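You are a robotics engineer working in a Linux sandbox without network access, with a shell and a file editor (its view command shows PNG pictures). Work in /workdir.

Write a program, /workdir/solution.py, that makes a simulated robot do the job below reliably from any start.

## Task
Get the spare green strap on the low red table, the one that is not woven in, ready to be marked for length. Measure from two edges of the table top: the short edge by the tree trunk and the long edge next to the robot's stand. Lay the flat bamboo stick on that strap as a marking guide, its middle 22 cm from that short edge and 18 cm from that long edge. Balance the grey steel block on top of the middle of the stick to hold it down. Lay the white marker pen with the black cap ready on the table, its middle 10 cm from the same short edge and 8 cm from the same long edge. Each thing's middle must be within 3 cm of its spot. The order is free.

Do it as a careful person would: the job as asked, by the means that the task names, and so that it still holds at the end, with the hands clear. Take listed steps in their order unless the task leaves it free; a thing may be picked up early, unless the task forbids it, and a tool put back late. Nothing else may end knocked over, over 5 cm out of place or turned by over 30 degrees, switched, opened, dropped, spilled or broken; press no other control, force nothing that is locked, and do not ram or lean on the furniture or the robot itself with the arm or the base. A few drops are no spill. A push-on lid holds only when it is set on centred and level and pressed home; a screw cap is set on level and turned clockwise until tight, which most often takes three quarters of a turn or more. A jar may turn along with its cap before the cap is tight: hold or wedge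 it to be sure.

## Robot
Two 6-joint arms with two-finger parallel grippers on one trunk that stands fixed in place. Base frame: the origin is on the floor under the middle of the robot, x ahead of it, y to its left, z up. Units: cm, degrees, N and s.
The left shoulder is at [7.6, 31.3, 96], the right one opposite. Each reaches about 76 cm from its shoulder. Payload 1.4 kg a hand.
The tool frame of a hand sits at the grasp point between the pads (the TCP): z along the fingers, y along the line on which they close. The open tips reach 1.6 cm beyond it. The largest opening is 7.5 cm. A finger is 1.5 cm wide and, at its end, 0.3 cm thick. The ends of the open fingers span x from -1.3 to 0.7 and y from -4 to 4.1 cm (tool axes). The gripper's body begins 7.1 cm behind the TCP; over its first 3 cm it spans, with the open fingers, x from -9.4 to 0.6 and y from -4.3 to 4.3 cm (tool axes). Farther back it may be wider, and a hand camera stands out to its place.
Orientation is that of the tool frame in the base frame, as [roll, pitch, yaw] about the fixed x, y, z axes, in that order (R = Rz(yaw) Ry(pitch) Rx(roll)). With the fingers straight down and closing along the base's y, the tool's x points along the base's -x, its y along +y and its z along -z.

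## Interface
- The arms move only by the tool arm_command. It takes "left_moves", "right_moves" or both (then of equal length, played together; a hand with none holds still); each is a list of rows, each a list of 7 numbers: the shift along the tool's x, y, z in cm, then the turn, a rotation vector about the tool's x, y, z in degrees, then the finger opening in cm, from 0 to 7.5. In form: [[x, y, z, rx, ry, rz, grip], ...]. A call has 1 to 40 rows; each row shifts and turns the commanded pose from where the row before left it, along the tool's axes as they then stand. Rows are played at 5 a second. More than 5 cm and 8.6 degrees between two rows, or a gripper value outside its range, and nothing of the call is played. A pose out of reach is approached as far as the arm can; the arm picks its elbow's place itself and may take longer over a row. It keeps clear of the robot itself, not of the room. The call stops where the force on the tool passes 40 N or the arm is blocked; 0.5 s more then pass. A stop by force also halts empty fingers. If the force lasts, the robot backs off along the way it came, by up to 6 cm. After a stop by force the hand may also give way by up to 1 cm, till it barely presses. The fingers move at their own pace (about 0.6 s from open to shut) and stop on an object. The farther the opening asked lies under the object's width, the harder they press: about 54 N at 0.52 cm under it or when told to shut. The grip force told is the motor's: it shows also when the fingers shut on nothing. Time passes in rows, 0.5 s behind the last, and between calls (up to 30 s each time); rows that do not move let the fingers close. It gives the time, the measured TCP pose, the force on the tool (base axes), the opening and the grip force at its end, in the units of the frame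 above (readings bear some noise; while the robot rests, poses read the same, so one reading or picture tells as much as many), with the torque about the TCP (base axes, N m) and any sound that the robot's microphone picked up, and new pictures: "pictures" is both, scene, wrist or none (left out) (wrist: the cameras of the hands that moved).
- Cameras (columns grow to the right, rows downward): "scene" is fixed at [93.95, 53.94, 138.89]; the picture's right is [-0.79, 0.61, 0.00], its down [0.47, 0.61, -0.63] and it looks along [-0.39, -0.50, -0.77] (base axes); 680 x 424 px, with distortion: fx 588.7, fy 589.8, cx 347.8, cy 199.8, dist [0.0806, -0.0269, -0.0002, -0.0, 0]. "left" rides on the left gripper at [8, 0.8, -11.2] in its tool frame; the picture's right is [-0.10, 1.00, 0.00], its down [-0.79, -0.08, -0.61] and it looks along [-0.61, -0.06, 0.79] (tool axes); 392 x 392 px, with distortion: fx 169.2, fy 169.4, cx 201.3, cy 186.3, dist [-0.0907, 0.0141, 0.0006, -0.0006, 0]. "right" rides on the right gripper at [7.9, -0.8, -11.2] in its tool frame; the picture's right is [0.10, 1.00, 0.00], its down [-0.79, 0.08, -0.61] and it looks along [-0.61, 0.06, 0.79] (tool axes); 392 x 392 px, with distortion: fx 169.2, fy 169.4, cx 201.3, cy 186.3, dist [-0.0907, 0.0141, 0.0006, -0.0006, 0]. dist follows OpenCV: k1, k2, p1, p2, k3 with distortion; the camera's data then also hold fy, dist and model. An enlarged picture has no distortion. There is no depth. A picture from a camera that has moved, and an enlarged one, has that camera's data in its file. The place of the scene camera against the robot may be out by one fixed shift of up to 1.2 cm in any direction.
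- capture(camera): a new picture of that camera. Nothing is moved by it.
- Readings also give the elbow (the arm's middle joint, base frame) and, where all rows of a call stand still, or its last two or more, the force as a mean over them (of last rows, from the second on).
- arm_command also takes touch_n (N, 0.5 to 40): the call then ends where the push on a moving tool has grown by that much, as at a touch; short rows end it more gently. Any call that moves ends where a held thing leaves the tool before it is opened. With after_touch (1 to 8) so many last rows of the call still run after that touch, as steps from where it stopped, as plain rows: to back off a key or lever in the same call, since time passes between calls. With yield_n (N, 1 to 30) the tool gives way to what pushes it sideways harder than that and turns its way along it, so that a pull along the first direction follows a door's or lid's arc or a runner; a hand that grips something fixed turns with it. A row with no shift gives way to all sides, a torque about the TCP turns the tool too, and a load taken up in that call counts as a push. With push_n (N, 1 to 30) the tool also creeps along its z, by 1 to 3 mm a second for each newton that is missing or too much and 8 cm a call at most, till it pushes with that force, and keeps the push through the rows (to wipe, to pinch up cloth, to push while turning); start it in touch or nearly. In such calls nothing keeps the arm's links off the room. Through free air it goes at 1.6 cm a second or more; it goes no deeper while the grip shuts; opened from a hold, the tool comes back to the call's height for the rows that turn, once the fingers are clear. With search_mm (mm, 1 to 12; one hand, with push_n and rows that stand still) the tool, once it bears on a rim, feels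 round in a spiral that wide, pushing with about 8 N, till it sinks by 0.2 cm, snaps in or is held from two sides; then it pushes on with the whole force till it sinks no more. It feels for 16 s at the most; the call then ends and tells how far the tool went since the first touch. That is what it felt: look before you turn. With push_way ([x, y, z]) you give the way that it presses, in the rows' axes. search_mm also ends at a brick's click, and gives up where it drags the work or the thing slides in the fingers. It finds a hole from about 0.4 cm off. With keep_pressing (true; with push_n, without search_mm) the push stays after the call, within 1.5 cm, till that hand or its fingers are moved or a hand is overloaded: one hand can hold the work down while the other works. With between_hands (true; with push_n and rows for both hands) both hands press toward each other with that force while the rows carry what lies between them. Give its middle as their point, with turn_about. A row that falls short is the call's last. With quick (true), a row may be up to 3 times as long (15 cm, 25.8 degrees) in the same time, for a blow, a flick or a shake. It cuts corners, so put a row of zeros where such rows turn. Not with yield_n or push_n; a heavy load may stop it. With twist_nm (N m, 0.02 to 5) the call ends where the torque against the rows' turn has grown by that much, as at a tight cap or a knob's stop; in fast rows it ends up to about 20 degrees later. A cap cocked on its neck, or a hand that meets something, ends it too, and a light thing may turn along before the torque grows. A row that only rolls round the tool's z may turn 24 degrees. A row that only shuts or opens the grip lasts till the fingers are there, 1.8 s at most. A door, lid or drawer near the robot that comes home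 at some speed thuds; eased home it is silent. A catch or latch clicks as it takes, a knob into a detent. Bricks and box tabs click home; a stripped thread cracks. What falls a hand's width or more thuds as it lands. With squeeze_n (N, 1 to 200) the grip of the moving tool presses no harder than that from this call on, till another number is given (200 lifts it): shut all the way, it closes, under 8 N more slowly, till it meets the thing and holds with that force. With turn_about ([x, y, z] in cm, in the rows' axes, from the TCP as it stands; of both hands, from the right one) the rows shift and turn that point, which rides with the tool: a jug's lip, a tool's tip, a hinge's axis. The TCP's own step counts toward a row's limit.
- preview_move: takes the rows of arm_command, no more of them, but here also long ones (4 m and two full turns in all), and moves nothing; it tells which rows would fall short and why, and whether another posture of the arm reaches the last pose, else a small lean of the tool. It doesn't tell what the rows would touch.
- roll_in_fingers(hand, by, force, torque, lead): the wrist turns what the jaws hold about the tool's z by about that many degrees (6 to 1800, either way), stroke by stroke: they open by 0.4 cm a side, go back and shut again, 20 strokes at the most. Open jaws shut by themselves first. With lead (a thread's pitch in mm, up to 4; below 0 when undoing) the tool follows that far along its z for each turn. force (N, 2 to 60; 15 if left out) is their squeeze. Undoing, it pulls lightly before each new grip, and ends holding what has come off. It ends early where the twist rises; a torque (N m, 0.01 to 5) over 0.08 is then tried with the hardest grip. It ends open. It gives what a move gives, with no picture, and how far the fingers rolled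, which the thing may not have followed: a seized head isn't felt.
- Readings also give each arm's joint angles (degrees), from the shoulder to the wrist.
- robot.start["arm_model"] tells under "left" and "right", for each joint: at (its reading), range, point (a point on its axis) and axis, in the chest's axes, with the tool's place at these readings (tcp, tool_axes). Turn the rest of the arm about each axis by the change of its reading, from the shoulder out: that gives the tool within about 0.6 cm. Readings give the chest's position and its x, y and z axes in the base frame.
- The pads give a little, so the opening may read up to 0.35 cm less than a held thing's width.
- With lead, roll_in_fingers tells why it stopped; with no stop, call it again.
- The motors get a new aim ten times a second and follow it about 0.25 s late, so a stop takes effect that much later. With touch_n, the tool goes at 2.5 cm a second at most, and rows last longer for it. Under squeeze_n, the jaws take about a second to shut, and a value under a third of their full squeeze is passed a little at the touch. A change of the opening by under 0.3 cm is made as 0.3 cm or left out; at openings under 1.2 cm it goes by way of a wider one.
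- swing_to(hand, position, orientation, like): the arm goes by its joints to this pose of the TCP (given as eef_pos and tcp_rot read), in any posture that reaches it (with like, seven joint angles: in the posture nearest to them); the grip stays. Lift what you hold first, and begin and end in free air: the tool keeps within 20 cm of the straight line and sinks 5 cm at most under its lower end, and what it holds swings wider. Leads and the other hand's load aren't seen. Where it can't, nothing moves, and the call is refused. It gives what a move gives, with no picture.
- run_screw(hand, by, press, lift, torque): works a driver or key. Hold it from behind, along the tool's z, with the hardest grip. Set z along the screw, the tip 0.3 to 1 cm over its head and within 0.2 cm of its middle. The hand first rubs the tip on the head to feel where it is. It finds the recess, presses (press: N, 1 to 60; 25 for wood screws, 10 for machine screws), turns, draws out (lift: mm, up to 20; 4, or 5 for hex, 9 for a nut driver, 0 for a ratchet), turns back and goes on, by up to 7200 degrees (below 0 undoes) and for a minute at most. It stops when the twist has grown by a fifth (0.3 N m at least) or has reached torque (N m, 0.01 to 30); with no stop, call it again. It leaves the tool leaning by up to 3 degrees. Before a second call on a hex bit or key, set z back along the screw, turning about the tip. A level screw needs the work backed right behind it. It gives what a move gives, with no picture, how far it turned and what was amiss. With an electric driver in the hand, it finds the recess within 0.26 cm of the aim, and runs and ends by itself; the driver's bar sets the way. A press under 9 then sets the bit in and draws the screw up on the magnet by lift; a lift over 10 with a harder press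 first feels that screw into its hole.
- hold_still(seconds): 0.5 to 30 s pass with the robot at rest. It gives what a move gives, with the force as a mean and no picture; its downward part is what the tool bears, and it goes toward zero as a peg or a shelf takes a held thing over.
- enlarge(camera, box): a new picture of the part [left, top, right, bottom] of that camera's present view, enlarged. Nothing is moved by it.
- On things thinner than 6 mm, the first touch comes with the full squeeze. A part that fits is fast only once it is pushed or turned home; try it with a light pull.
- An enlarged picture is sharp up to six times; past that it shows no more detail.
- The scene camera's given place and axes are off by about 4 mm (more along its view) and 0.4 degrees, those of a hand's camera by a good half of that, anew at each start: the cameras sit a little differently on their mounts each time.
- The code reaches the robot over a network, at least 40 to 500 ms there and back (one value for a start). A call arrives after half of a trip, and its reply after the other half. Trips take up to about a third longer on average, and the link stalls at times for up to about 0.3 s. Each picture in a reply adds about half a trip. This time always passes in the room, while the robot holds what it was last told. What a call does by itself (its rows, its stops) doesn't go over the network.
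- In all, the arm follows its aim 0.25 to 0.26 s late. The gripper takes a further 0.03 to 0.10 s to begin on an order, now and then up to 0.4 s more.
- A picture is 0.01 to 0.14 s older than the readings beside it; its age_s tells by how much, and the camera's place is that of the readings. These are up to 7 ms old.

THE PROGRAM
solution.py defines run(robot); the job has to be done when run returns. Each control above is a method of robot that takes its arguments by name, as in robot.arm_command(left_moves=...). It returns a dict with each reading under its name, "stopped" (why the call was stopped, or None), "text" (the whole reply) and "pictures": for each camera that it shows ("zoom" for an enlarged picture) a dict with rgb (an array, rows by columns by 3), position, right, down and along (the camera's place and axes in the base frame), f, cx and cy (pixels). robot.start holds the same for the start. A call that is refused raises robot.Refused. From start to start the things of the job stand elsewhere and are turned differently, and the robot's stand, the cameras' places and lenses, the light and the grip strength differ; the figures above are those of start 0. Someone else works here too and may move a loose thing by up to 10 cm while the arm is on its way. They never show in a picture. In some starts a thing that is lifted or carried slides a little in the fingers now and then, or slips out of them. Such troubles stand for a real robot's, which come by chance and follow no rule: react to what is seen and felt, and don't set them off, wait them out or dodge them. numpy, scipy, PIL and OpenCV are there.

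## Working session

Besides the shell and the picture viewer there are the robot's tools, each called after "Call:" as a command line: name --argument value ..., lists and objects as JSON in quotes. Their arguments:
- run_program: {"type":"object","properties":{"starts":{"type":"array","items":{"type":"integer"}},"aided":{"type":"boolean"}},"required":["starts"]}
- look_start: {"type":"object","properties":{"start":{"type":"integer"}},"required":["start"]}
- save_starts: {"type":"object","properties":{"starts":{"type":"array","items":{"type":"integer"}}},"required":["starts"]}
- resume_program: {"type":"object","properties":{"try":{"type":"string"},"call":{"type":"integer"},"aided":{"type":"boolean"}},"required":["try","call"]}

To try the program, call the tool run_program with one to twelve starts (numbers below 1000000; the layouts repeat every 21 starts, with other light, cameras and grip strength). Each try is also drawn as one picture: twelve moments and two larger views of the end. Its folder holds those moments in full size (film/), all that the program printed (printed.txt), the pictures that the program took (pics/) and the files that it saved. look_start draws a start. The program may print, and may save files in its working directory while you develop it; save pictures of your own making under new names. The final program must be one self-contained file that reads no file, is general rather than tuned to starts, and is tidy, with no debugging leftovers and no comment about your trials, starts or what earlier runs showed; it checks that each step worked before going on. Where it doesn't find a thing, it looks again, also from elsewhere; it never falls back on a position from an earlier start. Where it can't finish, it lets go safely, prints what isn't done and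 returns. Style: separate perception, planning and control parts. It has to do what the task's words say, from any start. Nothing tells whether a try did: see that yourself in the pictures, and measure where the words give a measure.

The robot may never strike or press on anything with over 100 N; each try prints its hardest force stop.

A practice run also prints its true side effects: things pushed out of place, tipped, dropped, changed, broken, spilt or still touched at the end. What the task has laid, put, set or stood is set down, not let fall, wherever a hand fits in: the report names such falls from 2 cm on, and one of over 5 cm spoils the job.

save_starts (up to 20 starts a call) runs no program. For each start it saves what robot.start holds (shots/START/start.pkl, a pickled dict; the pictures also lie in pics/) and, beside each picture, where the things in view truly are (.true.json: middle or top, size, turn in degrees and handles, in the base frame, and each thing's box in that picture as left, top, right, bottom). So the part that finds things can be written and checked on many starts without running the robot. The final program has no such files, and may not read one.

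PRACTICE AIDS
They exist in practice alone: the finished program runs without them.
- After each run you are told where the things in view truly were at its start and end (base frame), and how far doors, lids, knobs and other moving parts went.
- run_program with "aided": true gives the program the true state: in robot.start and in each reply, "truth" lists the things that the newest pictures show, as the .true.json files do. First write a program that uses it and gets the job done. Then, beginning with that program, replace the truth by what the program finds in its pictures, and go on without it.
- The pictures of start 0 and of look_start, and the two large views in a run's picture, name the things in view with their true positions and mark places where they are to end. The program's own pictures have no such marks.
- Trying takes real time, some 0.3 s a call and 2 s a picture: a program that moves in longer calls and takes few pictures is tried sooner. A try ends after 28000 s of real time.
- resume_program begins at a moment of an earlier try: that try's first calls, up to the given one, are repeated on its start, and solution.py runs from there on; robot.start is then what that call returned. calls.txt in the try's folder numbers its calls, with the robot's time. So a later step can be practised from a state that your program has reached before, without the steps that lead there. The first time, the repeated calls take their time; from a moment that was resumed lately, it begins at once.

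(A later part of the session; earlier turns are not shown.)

View /workdir/dev/w.png

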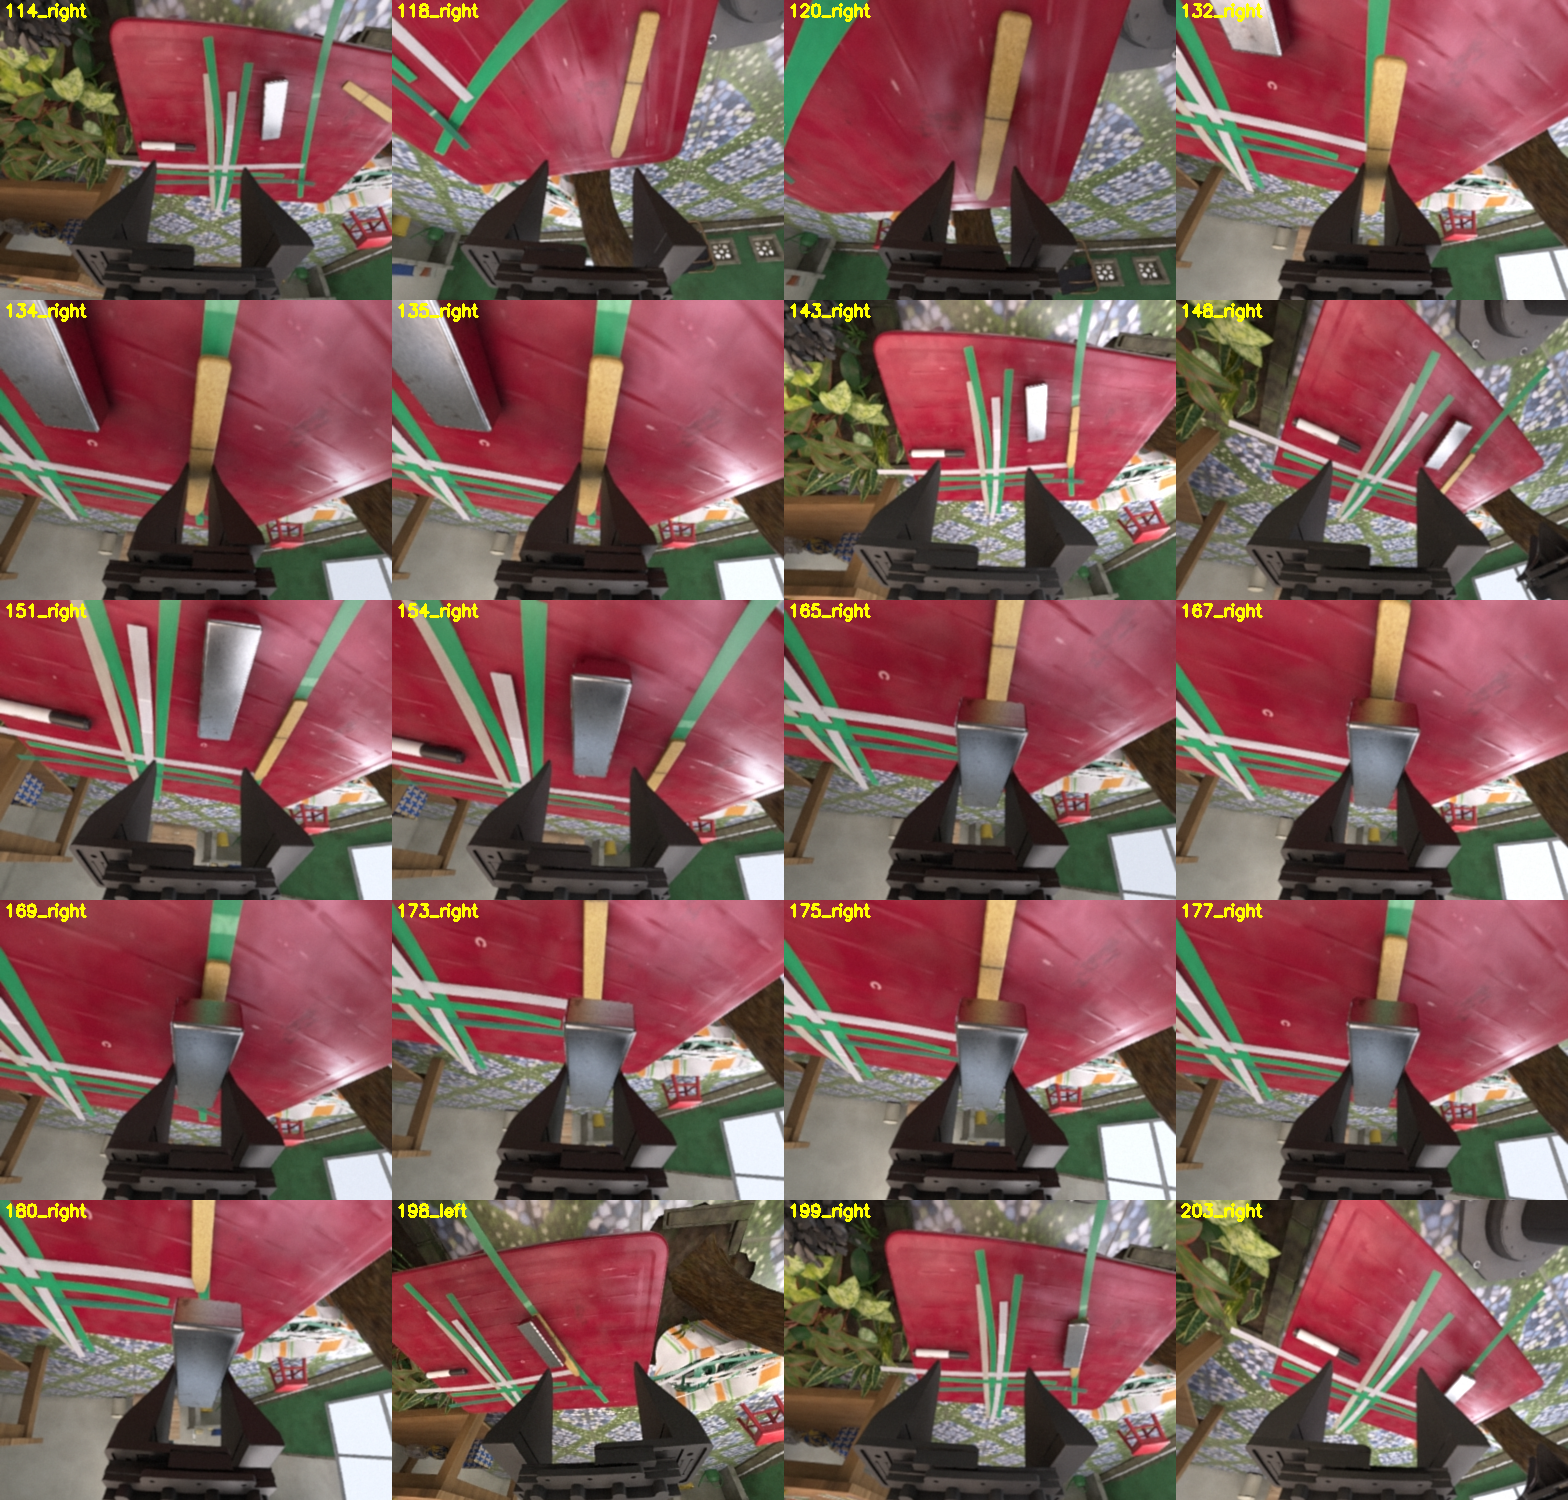

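```bash
cd /workdir; md5sum solution.py dev/solution_v21.py; wc -l solution.py dev/p*.py; cat runs/029_start223/printed.txt; ls runs | tail -30
```

```text
2e80d8876d3495e2bf33404902e8c0ca  solution.py
2e80d8876d3495e2bf33404902e8c0ca  dev/solution_v21.py
  1351 solution.py
   125 dev/p1_head.py
   253 dev/p2_view.py
    67 dev/p3_hand.py
   201 dev/p4_things.py
   317 dev/p5_plan.py
   198 dev/p6_arm.py
   208 dev/p7_job.py
  2720 total
Looking again: the fingers did not shut on the stick
Looking again: stopped in row 9 (right hand): the arm was blocked; the commanded pose is now the measured one
Looking again: the stick is not where it was
Done: the stick lies on the spare strap, the block is balanced on it and the pen lies ready.
019_start118
019_start119
019_start120
027_start118
027_start123
027_start124
027_start135
027_start139
027_start142
028_start210
028_start211
028_start212
028_start213
028_start214
028_start215
028_start216
028_start217
028_start218
028_start219
028_start220
029_start221
029_start222
029_start223
029_start224
029_start225
029_start226
029_start227
029_start228
029_start229
029_start230
```

```bash
cd /workdir/dev; cat p6_arm.py
```

```text
# ------------------------------------------------------------------ control

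STIFFNESS = (80.0, 74.0, 1.0, 80.0, 10.0, 10.0, 10.0)        # of the joints, N m a radian
WIDE_OPEN = 7.5


class Interrupted(Exception):
    """A step did not go as planned; the table has to be looked at anew."""


class Stuck(Exception):
    """The job cannot go on."""


def read_pose(reply, hand):
    rotation = Rotation.from_euler("xyz", reply[hand + "_tcp_rot"], degrees=True)
    return pose(rotation.as_matrix(), reply[hand + "_eef_pos"])


class Arm:
    """One arm, steered in true stances over the table.

    The motors are told aim plus boost, where boost makes up for the sag under a load.
    The reading trails the aim.  error is the true stance less the reading, as the hand's camera last saw it."""

    def __init__(self, robot, hand):
        self.robot, self.hand = robot, hand
        self.reply = robot.start
        self.mount = np.linalg.inv(read_pose(robot.start, hand)) @ camera_pose(robot.start["pictures"][hand])
        self.table = np.eye(4)
        self.aim = self.reading
        self.boost, self.error = np.zeros(6), np.zeros(6)
        self.weight = self.held_width = 0.0
        self.opening = WIDE_OPEN
        self.located = self.astray = False

    def refer_to(self, table):
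        self.aim = pose_stance(np.linalg.inv(table) @ self.table @ stance_pose(self.aim))
        self.table = table

    @property
    def reading(self):
        return pose_stance(np.linalg.inv(self.table) @ read_pose(self.reply, self.hand))

    @property
    def stance(self):
        return self.reading + self.error

    @property
    def lag(self):
        return self.reading - self.aim

    @property
    def width(self):
        return self.reply[self.hand + "_grip_width"]

    def needed_boost(self):
        """The change of aim that bends each joint's spring just enough to bear the weight in the hand."""
        start = self.robot.start
        model = start["arm_model"][self.hand]
        tool = read_pose(self.reply, self.hand)
        link, bends = pose(np.array(start["chest axes"]).T, start["chest position"]), []
        for axis, point, at, angle, stiffness in zip(model["axis"], model["point"], model["at"],
                                                     self.reply[self.hand + "_joint angles"], STIFFNESS):
            axis, point = link[:3, :3] @ axis, apply(link, point)
            torque = self.weight * np.cross(axis, tool[:3, 3] - point)[2] / 100
            bends.append((np.r_[0, 0, 0, axis * np.degrees(torque / stiffness)], point))
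            link = nudged(link, np.r_[0, 0, 0, axis * (angle - at)], point)
        for bend, point in reversed(bends):
            tool = nudged(tool, bend, point)
        return pose_stance(np.linalg.inv(self.table) @ tool) - self.reading

    def send(self, aims, opening=None, speed=3.0, rest=0, **options):
        """Lead the aim through these stances, starting and ending gently; speed is in cm a row."""
        boost = self.needed_boost()
        knots = np.array([self.aim + self.boost, *(within_reach(self.table, self.hand, aim + boost) for aim in aims)])
        self.aim, self.boost = knots[-1] - boost, boost
        self.opening = self.opening if opening is None else opening
        rows = [[*step, float(self.opening)] for step in tool_steps(knots, speed) + [[0.0] * 6] * rest]
        for first in range(0, len(rows), 40):
            self.reply = self.robot.arm_command(**{self.hand + "_moves": rows[first:first + 40]}, **options)
            short = any("out of reach" in key for key in self.reply)
            trace("send", self, short)
            slipped = self.width < 0.6 * self.held_width
            if slipped or self.reply["stopped"]:
                self.aim, self.boost, self.weight, self.astray = self.reading, np.zeros(6), 0.0, True
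                self.held_width *= not slipped
                raise Interrupted("the load has slipped out of the fingers" if slipped else self.reply["stopped"])
            if short:
                self.aim, self.astray = self.reading if np.linalg.norm(self.lag[:3]) > 1.6 else self.aim, True
                return

    def go(self, *stances, opening=None, speed=3.0):
        """Travel through true stances, as near as the soft joints come unaided."""
        self.send([stance - self.error for stance in stances], opening, speed)

    def restate_aim(self):
        """After a call that ended early the motors' aim is not known exactly: set it anew, in free air."""
        if self.astray:
            self.astray = False
            tool = self.table @ stance_pose(self.aim)
            self.reply = self.robot.swing_to(
                hand=self.hand, position=tool[:3, 3].tolist(), like=list(self.reply[self.hand + "_joint angles"]),
                orientation=Rotation.from_matrix(tool[:3, :3]).as_euler("xyz", degrees=True).tolist())
            trace("send", self, "RESTATED")

    def shift(self, change, opening=None, speed=1.5):
        self.send([self.aim + change], opening, speed)

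    def approach(self, stance, opening=None, speed=1.5):
        """Move the aim by what the tool lacks of the stance, which makes up for friction."""
        self.shift(stance - self.stance, opening, speed)

    def line_up(self, stance, slack):
        """Get over the stance.  The tool ends by coming down, so friction holds the joints as it will further on."""
        for tries in range(3):
            lack = stance - self.stance
            if np.linalg.norm(lack[:2]) < (0.5 if tries else slack):
                return
            self.send([self.aim + lack + 3.5 * UP, self.aim + lack + 1.8 * UP], speed=1.5)

    def lower(self, stance, least, slack):
        """Sink till the tool is only least over the stance, or falls behind its aim, as it does on a touch.

        On the way the tool is drawn in line with the stance, and sinks more slowly while it is off by over slack.
        That is done by swinging the arm round, as reaching in or out would make the tool bob."""
        left, swing = level(stance[3] + 90), level(arm_bearing(self.table, self.hand, stance) + 90)
        sideways = swing * (swing @ left) / max((swing @ left) ** 2, 0.25)
        height, free_lag = self.stance[2] - stance[2], self.lag[2]
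        for _ in range(30):
            if height < least or self.lag[2] > min(free_lag + 0.2, 1.1 + 0.06 * self.weight):
                return
            off = (stance - self.stance) @ left if height > 0.15 else 0.0
            step = min(0.33 if abs(off) < slack else 0.15, height - least + 0.1)
            self.shift(np.clip(off, -0.6, 0.6) * sideways - step * UP)
            before, height = height, self.stance[2] - stance[2]
            if height > 0.2 or height < before - step / 2:
                free_lag = self.lag[2]

    def relax(self):
        """Hand the weight over to what lies below and let the joints' springs go slack."""
        self.weight = 0.0
        self.send([self.reading], speed=1.2)

    def bear(self, weight):
        self.weight = weight
        self.send([self.aim], speed=1.2)

    def rise(self, height, speed=1.5):
        """Go straight up after coming down.  The aim first crosses the band in which friction holds the joints."""
        lag = self.lag
        across = self.aim + 2 * lag * min(1.0, 1.2 / (np.linalg.norm(lag[:3]) + 1e-6)) * (lag[2] > 0)
        self.send([across, across + height * UP], speed=speed)

    def pinch(self, squeeze, widths):
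        """Shut the fingers; False if they hold nothing of such a width."""
        self.send([self.aim], 0.0, rest=6, squeeze_n=squeeze)
        if widths[0] < self.width < widths[1]:
            self.held_width = self.width
        return self.held_width > 0

    def release(self, clearance):
        """Open the fingers by so much on each side."""
        self.held_width = 0.0
        self.send([self.aim], min(max(self.width, 2.0) + 2 * clearance, WIDE_OPEN), rest=4)

    def look(self, landmarks=None, things=()):
        """The hand camera's view of the table top, and whether the camera could be located in it.

        Where it could, the error is renewed.  The things are those that may hide the landmarks."""
        view = View(self.robot.capture(camera=self.hand)["pictures"][self.hand])
        read = pose_stance(np.linalg.inv(self.table) @ view.pose @ np.linalg.inv(self.mount))
        tool = stance_pose(read + self.error)
        view.pose = tool @ self.mount
        view = view.without([apply(tool, part) for part in hand_parts(self.width)])
        spread = np.array([0.8, 0.8, 0.6, 2.0, 2.0, 2.0] if self.located else [1.3, 1.3, 1.3, 3.5, 3.5, 3.5])
        bare = view.without([thing.corners(0.2) for thing in things])
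        camera, quality = settle_view(bare, landmarks, tool[:3, 3], spread)
        located = quality > (LEAST_FIT if landmarks else GOOD_FIT)
        if located:
            view.pose, self.located = camera, True
            self.error = pose_stance(camera @ np.linalg.inv(self.mount)) - read
        trace("look", self, quality, view)
        return view.over_table(), located


def tool_steps(knots, speed):
    """Shifts and turns, each in the tool's axes, that lead smoothly through the stances."""
    legs = np.diff(knots, axis=0)
    length = np.r_[0, np.cumsum(np.maximum(np.linalg.norm(legs[:, :3], axis=1) / speed,
                                           np.abs(legs[:, 3:]).sum(axis=1) / min(2.4 * speed, 7.5)) + 1e-6)]
    count = int(np.ceil(length[-1])) + (2 if length[-1] > 1 else 0)
    pace = np.cumsum(np.minimum(np.minimum(np.arange(1, count + 1), np.arange(count, 0, -1)), 2))
    stances = np.array([np.interp(np.r_[0, pace] * length[-1] / pace[-1], length, part) for part in knots.T]).T
    steps = [np.linalg.inv(stance_pose(before)) @ stance_pose(after) for before, after in zip(stances, stances[1:])]
    return [[*step[:3, 3].tolist(), *turn_vector(step[:3, :3]).tolist()] for step in steps]
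```

```bash
cd /workdir/dev; cat p7_job.py
```

```text
# ------------------------------------------------------------------ the job

PARKED = {"left": (30.0, 35.0, 78.0), "right": (30.0, -35.0, 78.0)}         # in the base frame
LOOKOUTS = [{"left": (-15, 19, 23, 0, 10, 0), "right": (-15, -15, 23, 0, 10, 0)},
            {"left": (-12, 24, 18, -30, 10, 0), "right": (-12, -22, 18, 30, 10, 0)},
            {"left": (-19, 8, 26, 15, 0, 0), "right": (-19, -20, 26, 0, 0, 0)}]
WEIGHT = {"stick": 0.0, "block": 9.2, "pen": 0.0}
SQUEEZE = {"stick": 30.0, "block": 200.0, "pen": 30.0}
HELD_WIDTH = {"stick": (1.3, 2.6), "block": (3.4, 4.5), "pen": (1.2, 2.3)}
CARRY_SPEED = {"stick": 2.0, "block": 1.4, "pen": 2.0}
STRAP_CLEARANCE = 0.3       # the stick is taken and let go so much higher, as a touch drags the loose strap
TILL_TOUCH = -1.5           # a height that is not reached before a touch
MOST_MOVES, FUSSY_MOVES = 20, 10
TASKS = {"stick": "the bamboo stick does not lie at its spot on the spare strap",
         "block": "the steel block is not balanced on the stick", "pen": "the marker pen does not lie at its spot"}


class Job:
    """Looks the table over, makes the move that is most needed, and so on till nothing is left to do."""

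    def __init__(self, robot):
        self.robot = robot
        self.arms = {hand: Arm(robot, hand) for hand in HANDS}
        self.table = self.layout = self.load = None
        self.close_views, self.failed = [], []
        self.undone = list(TASKS)

    def work(self):
        self.locate_table()
        for count in range(MOST_MOVES + 1):
            try:
                self.survey()
                self.undone = undone(self.layout, strict=count < FUSSY_MOVES)
                trace("layout", self.layout, self.undone)
                if not self.undone or count == MOST_MOVES:
                    return
                self.perform(self.choose_move())
            except (Interrupted, self.robot.Refused) as reason:
                print(f"Looking again: {reason}")
                trace("interrupted", reason)

    def locate_table(self):
        table, quality = find_table(self.robot.start["pictures"]["scene"])
        for _ in range(2):
            if quality < LEAST_FIT:
                for arm in self.arms.values():
                    self.park(arm)
                table, quality = find_table(self.robot.capture(camera="scene")["pictures"]["scene"])
        if quality < LEAST_FIT / 2:
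            raise Stuck("the red table is not to be seen")
        self.table = table
        for arm in self.arms.values():
            arm.refer_to(table)

    def park(self, arm):
        arm.go(np.r_[apply(np.linalg.inv(arm.table), PARKED[arm.hand]), 0.0, 10.0, 0.0])

    def survey(self):
        """Look the table over with both hands' cameras, from further lookouts if something is not clearly seen."""
        views, self.close_views, found, layouts = self.close_views, [], "table", []
        for lookouts in LOOKOUTS:
            for arm in sorted(self.arms.values(), key=lambda arm: abs(arm.stance[1])):
                arm.go(np.array(lookouts[arm.hand], float), opening=WIDE_OPEN)
                arm.restate_aim()
            views += [view for view, located in (arm.look() for arm in self.arms.values()) if located]
            found = read_layout(views, self.layout) if views else found
            if isinstance(found, Layout):
                layouts.append(found)
                if found.worst_fit > SURE_FIT:
                    break
        if not layouts:
            raise Stuck(f"the {found} is not to be seen")
        self.layout = max(layouts, key=lambda layout: layout.worst_fit)

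    def choose_move(self):
        errors = {hand: arm.error for hand, arm in self.arms.items()}
        planner = Planner(self.table, self.layout.straps, errors, self.failed)
        for name in self.undone:
            if name != "block" or "stick" not in self.undone:
                move = next_move(planner, self.layout, name)
                trace("move", move)
                if move:
                    return move
        raise Stuck("what is left to move is out of reach")

    def perform(self, move):
        arm = self.arms[move.hand]
        for other in self.arms.values():
            if other is not arm:
                self.park(other)
        try:
            self.take(arm, move)
            origin = self.load
            self.carry(arm, move.goal, move.give.heading)
            if not self.set_down(arm, move.goal, move.give.heading):
                self.carry(arm, origin.thing, origin.stance[3])
                self.set_down(arm, origin.thing, origin.stance[3])
                raise Interrupted("the stick is not where it was")
        except Interrupted:
            self.failed.append(move)
            raise
        finally:
            self.let_go(arm)

    def look(self, arm):
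        if self.load is None:
            return arm.look(self.layout.landmarks, self.layout.others())
        return arm.look(self.layout.landmarks, [*self.layout.others(self.load.thing.name), self.load.at(arm.stance)])

    def take(self, arm, move):
        """Come down on the thing, looking at it twice on the way, and pinch it."""
        thing, name = move.thing, move.thing.name
        stance = move.take.stance(thing)
        arm.go(stance + 13.0 * UP, stance + 5.5 * UP)
        for height, speed in ((SIZE[name][2] + 1.2, 1.2), (0.9, 0.6)):
            view, located = self.look(arm)
            thing = find_again(view, thing)
            if thing is None:
                self.close_views = [view] if located else []
                raise Interrupted(f"the {name} is not where it was")
            stance = move.take.stance(thing)
            arm.approach(stance + height * UP, OPENING[name], speed)
        arm.approach(stance + (STRAP_CLEARANCE if name == "stick" and thing.foot > 0.05 else 0.0) * UP, speed=0.25)
        trace("truth", "before grip", thing)
        if arm.stance[2] > stance[2] + 1.2:
            raise Interrupted(f"the fingers did not get down beside the {name}")
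        if not arm.pinch(SQUEEZE[name], HELD_WIDTH[name]):
            raise Interrupted(f"the fingers did not shut on the {name}")
        self.load = Load.pinched(replace(thing, yaw=arm.stance[3]), arm.stance, play=0.0)
        trace("truth", "gripped", self.load.at(arm.stance))

    def carry(self, arm, goal, heading):
        """Lift the load and bring it over the goal."""
        arm.bear(WEIGHT[goal.name])
        start = np.r_[arm.stance[:4], self.load.stance[4:]]
        route = carry_route(self.table, arm.hand, self.load, start, self.load.stance_for(goal, heading),
                            self.layout.others(goal.name))
        arm.rise(max(route[0][2] - start[2] - 1.0, 0.0))
        for stance in route:
            arm.go(stance, speed=CARRY_SPEED[goal.name])

    def sight(self, arm, goal):
        """See how the load sits in the fingers.  Gives the goal, which on the stick follows the stick as it is seen;
        None if the stick is not there."""
        view = self.look(arm)[0]
        self.load = Load.pinched(find_held(view, self.load.at(arm.stance)), arm.stance, play=0.5)
        if not on_stick(goal):
            return goal
        stick, quality = fit_thing(view.without([self.load.thing.corners(0.3)]), self.layout.stick, WELL_KNOWN)
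        trace("support", stick, quality)
        return block_goal(stick, self.layout.strap) if quality > GOOD_FIT else None

    def set_down(self, arm, goal, heading):
        """Lower the load onto the goal, looking twice on the way, and let go; False if the stick is not there for it.

        What is stacked is lifted and lowered again, with an allowance, if it is seen to stand off the middle."""
        stacked, allowance = goal.foot > 0.05, 0.0
        for tries_left in (2, 1, 0):
            for slack, least in ((0.0, 1.1), (0.9, STRAP_CLEARANCE if goal.name == "stick" else TILL_TOUCH)):
                seen = self.sight(arm, goal)
                if seen is None:
                    return False
                stance = self.load.stance_for(seen.shifted(0.0, allowance), heading)
                arm.line_up(stance, slack)
                arm.lower(stance, least, slack=0.15 if stacked else 0.6)
            if goal.name != "stick":
                arm.relax()
            trace("truth", "down", self.load.at(arm.stance), seen)
            seen = self.sight(arm, goal) if stacked and tries_left else None
            miss = seen.local(self.load.thing.xy)[1] if seen else 0.0
            trace("miss", miss)
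            if abs(miss) < 0.33:
                break
            allowance -= 0.6 * np.clip(miss, -0.6, 0.6)
            arm.bear(WEIGHT[goal.name])
            arm.rise(2.0)
        self.load = None
        arm.release(1.7)
        trace("truth", "opened")
        return True

    def let_go(self, arm):
        """Set down what is still held, right where it is, open the fingers and rise."""
        load, self.load = self.load, None
        try:
            if load and arm.held_width:
                arm.lower(arm.stance - load.at(arm.stance).foot * UP, TILL_TOUCH, slack=1.0)
                arm.relax()
        finally:
            if arm.opening == 0.0:
                arm.release(0.7)
            arm.rise(2.0)
            arm.shift(9.0 * UP, speed=2.5)
            trace("truth", "risen")


def run(robot):
    job = Job(robot)
    try:
        job.work()
    except (Stuck, Interrupted, robot.Refused) as reason:
        print(f"Stopped: {reason}")
    for name in job.undone:
        print(f"Not done: {TASKS[name]}.")
    if not job.undone:
        print("Done: the stick lies on the spare strap, the block is balanced on it and the pen lies ready.")
```

```bash
cd /workdir/dev; cat build.sh; cat devtail.py; sed -n 100,215p ../runs/029_start223/calls.txt | cut -c1-220
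```

```text
#!/bin/bash
# build.sh dev | final
cd /workdir/dev
cat p1_head.py p2_view.py p3_hand.py p4_things.py p5_plan.py p6_arm.py p7_job.py > all.py
cat all.py > sol.py; printf '\n\ndef trace(*a):\n    if VERBOSE: print(*a)\nVERBOSE=False\n' >> sol.py
if [ "$1" = final ]; then grep -v '^ *trace(' all.py > ../solution.py
elif [ "$1" = dev ]; then cat all.py devtail.py > ../solution.py; fi


# ---- development only
import pickle as _pickle
np.set_printoptions(precision=2, suppress=True, linewidth=250)
_out = open('out.txt', 'w'); _log = []; _G = {}
_NAMES = {'stick': 'bamboo packing stick', 'block': 'steel weight', 'pen': 'marker pen'}
def _fmt(a):
    if isinstance(a, Thing): return f"{a.name}({a.xy[0]:.2f},{a.xy[1]:.2f} y{a.yaw:.1f} f{a.foot:.2f})"
    if isinstance(a, (float, np.floating)): return f"{a:.2f}"
    if isinstance(a, tuple): return "[" + " ".join(map(_fmt, a)) + "]"
    if isinstance(a, Layout): return " ".join(map(_fmt, (a.stick, a.block, a.pen, a.strap)))
    if isinstance(a, Grip): return f"h{a.heading:.0f} o{a.offset:.1f} t{a.tilt:.0f} l{a.lean:.0f}"
    if isinstance(a, Move): return f"{a.hand} {_fmt(a.thing)} {_fmt(a.take)} -> {_fmt(a.goal)} {_fmt(a.give)} cost {a.cost:.1f}"
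    return str(a)
def _truth():
    robot = _G['robot']
    if 'truth' not in robot.start: return ''
    tt = [t for t in robot.start['truth'] if t['name'] == 'red table top'][0]
    Fi = np.linalg.inv(pose(turn([0, 0, tt['yaw'] - 90]), tt['top'])); o = []
    for t in robot.capture(camera='scene')['truth']:
        for k, n in _NAMES.items():
            if t['name'] == n:
                c = apply(Fi, t['centre']); o.append(f"{k[0]}({c[0]:.1f},{c[1]:.1f} y{t['yaw']+2:.0f} f{c[2]-SIZE[k][2]/2:.2f} t{t['tilt']})")
        if 'spare' in t['name']:
            c = apply(Fi, t['corners'])[:, :2]; a, b = c[np.argmin(c[:, 0])], c[np.argmax(c[:, 0])]
            o.append(f"strap({a[0]:.1f},{a[1]:.1f} {b[0]:.1f},{b[1]:.1f})")
    return '\n      TRUE ' + ' '.join(o)
def trace(tag, *a):
    if tag == 'send':
        arm, short = a; r = arm.reply; _G['t'] = r['time_s']
        line = f"  send {arm.hand[0]} {arm.stance} lag {arm.reading - arm.aim} w{arm.width:.2f} F{np.round(r[arm.hand + '_ft_force'])}" + (f" SHORT {short}" if short else "") + (f" STOP {r['stopped'][:150]}" if r['stopped'] else "")
        _log.append(('send', arm.hand, arm.aim + arm.boost, arm.weight, arm.table, {k: v for k, v in r.items() if k.startswith(arm.hand)}))
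    elif tag == 'look':
        arm, q, v = a; _G['n'] = _G.get('n', 0) + 1
        line = f"  look#{_G['n']} {arm.hand[0]} q{q:.2f} err {arm.error}"
        _log.append(('look', arm.hand, _G['n'], dict(rgb=v.rgb, focal=v.focal, centre=v.centre, lens=v.lens, pose=v.pose, clear=v.clear), arm.stance, arm.width))
    else:
        line = f"{tag} " + " ".join(map(_fmt, a))
        if tag == 'layout': line = f"[{_G.get('t', 0):.0f}s] " + line; _log.append(('layout', {k: (vars(v) if not isinstance(v, np.ndarray) else v.astype(np.float16)) for k, v in vars(a[0]).items() if k != "worst_fit"}))
        if tag in ('truth', 'layout'): line += _truth()
    print(line, file=_out, flush=True)
_run = run
def run(robot):
    _G['robot'] = robot
    try: _run(robot)
    finally: _pickle.dump(_log, open('log.pkl', 'wb'))
100 214.5 s arm_command
101 216.1 s arm_command
102 218.0 s arm_command
103 220.0 s arm_command
104 221.9 s arm_command
105 222.2 s capture
106 225.4 s arm_command
107 225.6 s capture
108 226.9 s capture
109 229.9 s arm_command
110 231.6 s arm_command
111 233.6 s arm_command
112 236.7 s arm_command
113 240.1 s arm_command
114 240.3 s capture
115 241.5 s capture
116 246.6 s arm_command
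117 248.7 s arm_command
118 248.9 s capture
119 250.1 s capture
120 256.1 s arm_command
121 259.2 s arm_command
122 259.5 s capture
123 262.9 s arm_command
124 263.2 s capture
125 266.9 s arm_command
126 268.8 s arm_command
127 271.2 s arm_command
128 273.3 s arm_command
129 275.1 s arm_command
130 276.8 s arm_command
131 278.8 s arm_command
132 280.9 s arm_command
133 282.9 s arm_command
134 283.1 s capture
135 286.2 s arm_command
136 286.5 s capture
137 289.8 s arm_command
138 290.0 s capture
139 293.5 s arm_command
140 295.5 s arm_command
141 295.7 s capture
142 299.1 s arm_command
143 299.3 s capture
144 302.5 s arm_command
145 302.7 s capture
146 306.1 s arm_command
147 308.0 s arm_command
148 308.3 s capture
149 312.6 s arm_command
150 313.5 s arm_command
151 314.5 s arm_command
152 315.4 s arm_command
153 316.4 s arm_command
154 317.4 s arm_command
155 318.3 s arm_command
156 319.2 s arm_command
157 320.2 s arm_command
158 322.2 s arm_command
159 323.9 s arm_command
160 325.9 s arm_command
161 329.0 s arm_command
162 330.0 s swing_to
163 333.4 s arm_command
164 333.6 s capture
165 334.8 s capture
166 339.9 s arm_command
167 342.0 s arm_command
168 342.3 s capture
169 343.4 s capture
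170 349.6 s arm_command
171 353.4 s arm_command
172 353.6 s capture
173 356.8 s arm_command
174 357.0 s capture
175 360.5 s arm_command
176 362.5 s arm_command
177 365.0 s arm_command
178 367.4 s arm_command
179 369.7 s arm_command
180 370.6 s arm_command
181 372.4 s arm_command
182 372.7 s capture
183 375.7 s arm_command
184 376.6 s arm_command
185 377.6 s arm_command
186 378.5 s arm_command
187 379.5 s arm_command
188 380.4 s arm_command
189 381.4 s arm_command
190 381.6 s capture
191 383.8 s arm_command
192 385.3 s arm_command
193 386.3 s arm_command
194 388.2 s arm_command
195 388.4 s capture
196 391.0 s arm_command
197 392.6 s arm_command
198 393.5 s arm_command
199 394.5 s arm_command
200 394.9 s capture
201 396.9 s arm_command
202 397.9 s arm_command
203 398.8 s arm_command
204 401.0 s arm_command
205 402.9 s arm_command
206 404.5 s arm_command
207 406.4 s arm_command
208 409.4 s arm_command
209 412.8 s arm_command
210 413.1 s capture
211 414.1 s capture
212 421.5 s arm_command
213 425.0 s arm_command
214 425.2 s capture
215 428.5 s arm_command
```

```bash
cd /workdir/dev; cat p2_view.py
```

```text
# ------------------------------------------------------------------ perception

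LEAST_FIT, GOOD_FIT, SURE_FIT = 0.45, 0.6, 0.75     # shares of a model's edges that are found in the picture


def ramp(value, low, high):
    return np.clip((value - low) / (high - low), 0, 1)


def colour_classes(rgb):
    """For each pixel, how much it looks like the red top, a green strap, bamboo, white or black."""
    image = cv2.GaussianBlur(rgb.astype(np.float32), (0, 0), 0.6)
    r, g, b = cv2.split(image)
    level = r + g + 20
    redness = (r - g - 1.5 * np.maximum(g - b, 0)) / level
    nearby = cv2.blur(cv2.dilate(cv2.blur(redness, (3, 3)), np.ones((11, 11), np.uint8)), (11, 11))
    red = ramp(redness / np.maximum(nearby, 0.25), 0.2, 0.7)
    green = ramp((g - r) / level, 0.05, 0.16)
    yellow = ramp((np.minimum(r, g) - b) / level, 0.045, 0.095) * ramp(r - g, -8, 4) * (1 - red)
    grey = np.clip(1 - red - green - yellow, 0, 1)
    table_level = np.median(r[redness > 0.25]) if np.any(redness > 0.25) else 150.0
    light = g / table_level
    return {"red": red, "green": green, "yellow": yellow, "grey": grey,
            "white": grey * ramp(light, 0.45, 0.8),
            "black": ramp(r / table_level, 0.7, 0.45) * (1 - green) * ramp(redness, 0.4, 0.2)}


def sample(image, pixels):
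    return ndimage.map_coordinates(image, [pixels[..., 1], pixels[..., 0]], order=1, mode="nearest")


class View:
    """A picture with its camera's pose, its colour classes and the part that nothing hides."""

    def __init__(self, picture):
        self.rgb = picture["rgb"]
        self.focal = np.array([picture["f"], picture.get("fy", picture["f"])])
        self.centre = np.array([picture["cx"], picture["cy"]])
        self.lens = np.array(picture.get("dist", np.zeros(5)), float)
        self.pose = camera_pose(picture)
        self.colour = colour_classes(self.rgb)
        self.clear = np.zeros(self.rgb.shape[:2], np.uint8)
        self.clear[2:-2, 2:-2] = 1

    @property
    def eye(self):
        return self.pose[:3, 3]

    def project(self, points, camera=None):
        camera = self.pose if camera is None else camera
        local = (points - camera[:3, 3]) @ camera[:3, :3]
        flat = local[..., :2] / np.maximum(local[..., 2:], 1e-3)
        flat = flat / np.maximum(np.linalg.norm(flat, axis=-1, keepdims=True) / 2.5, 1)
        x, y = flat[..., 0], flat[..., 1]
        k1, k2, p1, p2, k3 = self.lens
        r2 = x * x + y * y
        gain = 1 + r2 * (k1 + r2 * (k2 + r2 * k3))
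        bent = np.stack([x * gain + 2 * p1 * x * y + p2 * (r2 + 2 * x * x),
                         y * gain + 2 * p2 * x * y + p1 * (r2 + 2 * y * y)], axis=-1)
        return bent * self.focal + self.centre

    def cast(self, pixels, z):
        """Where the rays through these pixels meet the level z."""
        bent = ((np.asarray(pixels, float) - self.centre) / self.focal).reshape(-1, 1, 2)
        flat = cv2.undistortPoints(bent, np.eye(3), self.lens).reshape(-1, 2)
        rays = at_height(flat, 1.0) @ self.pose[:3, :3].T
        return self.eye + rays * ((z - self.eye[2]) / np.minimum(rays[:, 2:], -1e-3))

    def shows(self, pixels):
        rows = np.clip(np.rint(pixels[..., 1]).astype(int), 0, self.clear.shape[0] - 1)
        columns = np.clip(np.rint(pixels[..., 0]).astype(int), 0, self.clear.shape[1] - 1)
        return self.clear[rows, columns] > 0

    def outline(self, corners):
        """The mask of a convex body."""
        mask = np.zeros_like(self.clear)
        starts, ends = corners[:, None, None], corners[None, :, None]
        points = (starts + (ends - starts) * np.linspace(0, 1, 5)[:, None]).reshape(-1, 3)
        points = points[(points - self.eye) @ self.pose[:3, 2] > 0.5]
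        if len(points) > 2:
            cv2.fillConvexPoly(mask, cv2.convexHull(np.rint(self.project(points)).astype(np.int32)), 1)
        return mask

    def masked(self, keep):
        view = copy(self)
        view.clear = self.clear * keep
        return view

    def without(self, bodies):
        """The view less these convex bodies and a little round them."""
        covered = sum((self.outline(corners) for corners in bodies), np.zeros_like(self.clear))
        return self.masked(cv2.dilate(covered, np.ones((7, 7), np.uint8)) == 0)

    def over_table(self):
        """The view less all that has the floor or the room behind it."""
        pixels = np.indices(self.clear.shape)[::-1].reshape(2, -1).T
        return self.masked(inside_table(self.cast(pixels, 0.0)).reshape(self.clear.shape) > 0.3)


def camera_pose(picture):
    axes = np.array([picture["right"], picture["down"], picture["along"]], float).T
    return pose(Rotation.from_matrix(axes).as_matrix(), picture["position"])


@dataclass
class Edges:
    """Points on edges, each with the edge's run and the way from its inner to its outer side."""
    points: np.ndarray
    run: np.ndarray
    outward: np.ndarray

    def __add__(self, other):
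        return Edges(*(np.vstack(pair) for pair in zip(vars(self).values(), vars(other).values())))

    def __getitem__(self, which):
        return Edges(*(part[which] for part in vars(self).values()))

    def moved(self, matrix):
        return Edges(apply(matrix, self.points), self.run @ matrix[:3, :3].T, self.outward @ matrix[:3, :3].T)

    @staticmethod
    def level(points, outward):
        outward = at_height(outward, 0.0)
        return Edges(np.asarray(points, float), np.cross([0, 0, 1.0], outward), outward)


def find_edges(view, field, edges, camera, reach, swell):
    """Look across each expected edge, by up to reach cm, for where the field falls outward.

    Gives the pixels found, the edges' normals in the picture, the pixels per cm and the trust in each."""
    pixels = view.project(edges.points, camera)
    run = view.project(edges.points + 0.1 * edges.run, camera) - pixels
    normal = run[:, ::-1] * [1, -1] / (np.linalg.norm(run, axis=1, keepdims=True) + 1e-9)
    scale = 10 * np.sum((view.project(edges.points + 0.1 * edges.outward, camera) - pixels) * normal, axis=1)
    normal, scale = normal * np.sign(scale)[:, None], np.abs(scale)
    pixels = pixels + swell * normal
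    span = np.clip(reach * scale, 2, 30)
    share = np.linspace(-1, 1, 25)
    line = pixels[:, None] + (span[:, None] * share)[..., None] * normal[:, None]
    step = normal[:, None] * np.clip(0.12 * scale, 1.2, 3)[:, None, None]
    fall = (sample(field, line - step) - sample(field, line + step)) * view.shows(line - step) * view.shows(line + step)
    best = np.argmax(fall * (1 - 0.4 * share ** 2), axis=1)
    strength = fall[np.arange(len(best)), best]
    apart = np.abs(share - share[best][:, None]) * span[:, None]
    weight = np.maximum(fall - 0.6 * strength[:, None], 0) * (apart < 2.5 * np.linalg.norm(step, axis=-1)) + 1e-9
    offset = span * (weight @ share) / weight.sum(axis=1)
    trust = ramp(strength, 0.2, 0.5) * view.shows(pixels) * (scale > 0.7)
    return pixels + offset[:, None] * normal, normal, scale, trust


def fit_edges(view, field, model, start, spread, reaches, slack=0.1):
    """Fit model(x) -> (edges, camera pose) to a picture, x being drawn to 0 within spread.

    Blur makes all edges seem to lie a little in or out; that swell is fitted along with x.
    Gives x and the share of the edges in view that were found where the model has them."""
    x, spread = np.r_[start, 0.0], np.r_[spread, 1.0]
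    for reach in reaches:
        edges, camera = model(x[:-1])
        found, normal, scale, trust = find_edges(view, field, edges, camera, reach, x[-1])
        noise = np.hypot(0.5, max(slack, 0.3 * reach) * scale)

        def misfit(values):
            moved, moved_camera = model(values[:-1])
            return (np.sum((view.project(moved.points, moved_camera) - found) * normal, axis=1) + values[-1]) / noise

        error = misfit(x)
        slope = np.stack([(misfit(x + 0.01 * unit) - error) / 0.01 for unit in np.eye(len(x))], axis=1)
        change = np.zeros(len(x))
        for softness in (12, 6, 3, 2, 2):
            weight = 0.25 * trust / (1 + (error + slope @ change) ** 2 / softness) ** 2
            change = -np.linalg.solve(slope.T * weight @ slope + np.diag(spread ** -2.0),
                                      slope.T @ (weight * error) + x / spread ** 2)
        x = x + change
    in_view = view.shows(view.project(edges.points, camera)) & (scale > 0.7)
    matched = trust * (np.abs(error + slope @ change) < 2)
    return x[:-1], matched.sum() / max(in_view.sum(), 12)


def search(score, spread, rounds=6, count=300):
    """The x near 0 with the best score, by a cloud of trials that shrinks round the best ones."""
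    random = np.random.default_rng(0)
    best = np.zeros((1, len(spread)))
    for stage in range(rounds):
        parents = best[random.integers(len(best), size=count * (3 if stage == 0 else 1))]
        trials = np.vstack([best, parents + random.normal(size=parents.shape) * spread * 0.62 ** stage])
        best = trials[np.argsort([-score(x) for x in trials])[:max(24 - 4 * stage, 4)]]
    return best[0]


def table_edges(eye):
    """The table's outline as seen from a point: the top's far edges, the skirt's foot on the near sides."""
    half = TOP / 2 - CORNER_RADIUS
    core, outward = [], []
    for quarter in range(4):
        out, ahead = direction(90 * quarter), direction(90 * quarter + 90)
        reach = np.abs(ahead) @ half
        for along in np.linspace(-reach, reach, int(reach * 1.5)):
            core.append(out * half + ahead * along)
            outward.append(out)
        for angle in (18, 36, 54, 72):
            core.append((out + ahead) * half)
            outward.append(direction(90 * quarter + angle))
    core, outward = np.array(core), np.array(outward)
    facing = np.sum((eye[:2] - core) * outward, axis=1) > CORNER_RADIUS
    return Edges.level(at_height(core + outward * CORNER_RADIUS, np.where(facing, -SKIRT_DEPTH, -0.2)), outward)


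def unbroken(red):
    """The red top as it would look without the narrow things on it, whose sides could be taken for its edge."""
    return cv2.morphologyEx(red, cv2.MORPH_CLOSE, np.ones((19, 19), np.uint8))


def edge_contrast(view, red, edges, camera, step):
    inner = view.project(edges.points - step * edges.outward, camera)
    outer = view.project(edges.points + step * edges.outward, camera)
    seen = view.shows(inner) & view.shows(outer)
    return np.sum((sample(red, inner) - sample(red, outer)) * seen) / (seen.sum() + 0.15 * len(seen))


def find_table(picture):
    """The table's frame in the base frame, from a picture of the scene camera, and how well it fits."""
    view = View(picture)
    red = view.colour["red"]
    solid = cv2.morphologyEx((unbroken(red) > 0.5).astype(np.uint8), cv2.MORPH_OPEN,
                             cv2.getStructuringElement(cv2.MORPH_ELLIPSE, (41, 41)))
    count, labels, stats, _ = cv2.connectedComponentsWithStats(solid)
    if count < 2:
        return None, 0.0
    pixels = np.argwhere(labels == 1 + np.argmax(stats[1:, cv2.CC_STAT_AREA]))[::15, ::-1]
    shadow = cv2.convexHull(view.cast(pixels, 0.0)[:, :2].astype(np.float32))
    corners = cv2.boxPoints(cv2.minAreaRect(shadow))
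    middle = at_height(corners.mean(axis=0), 0.0)
    middle = view.eye + (middle - view.eye) * np.sqrt(np.prod(TOP + 1) / cv2.contourArea(shadow))
    ray = (middle - view.eye) / np.linalg.norm(middle - view.eye)
    side = bearing(middle) + wrap(bearing(corners[1] - corners[0]) - bearing(middle), 90)
    soft = cv2.GaussianBlur(unbroken(red), (0, 0), 2)

    def frame(x):
        return pose(turn([0, 0, side + x[3]]), middle + np.r_[x[:2], 0] + x[2] * ray)

    def model(x):
        return edges, np.linalg.inv(frame(x)) @ view.pose

    def score(x):
        return sum(edge_contrast(view, soft, *model(x), step) for step in (1.0, 3.0))

    edges = table_edges(apply(np.linalg.inv(frame(np.zeros(4))), view.eye))
    x = search(score, np.array([3.0, 3.0, 6.0, 6.0]))
    edges = table_edges(model(x)[1][:3, 3])
    x, quality = fit_edges(view, red, model, x, np.full(4, 30.0), (1.5, 1.0, 0.7, 0.5), slack=0.2)
    return frame(x), quality
```

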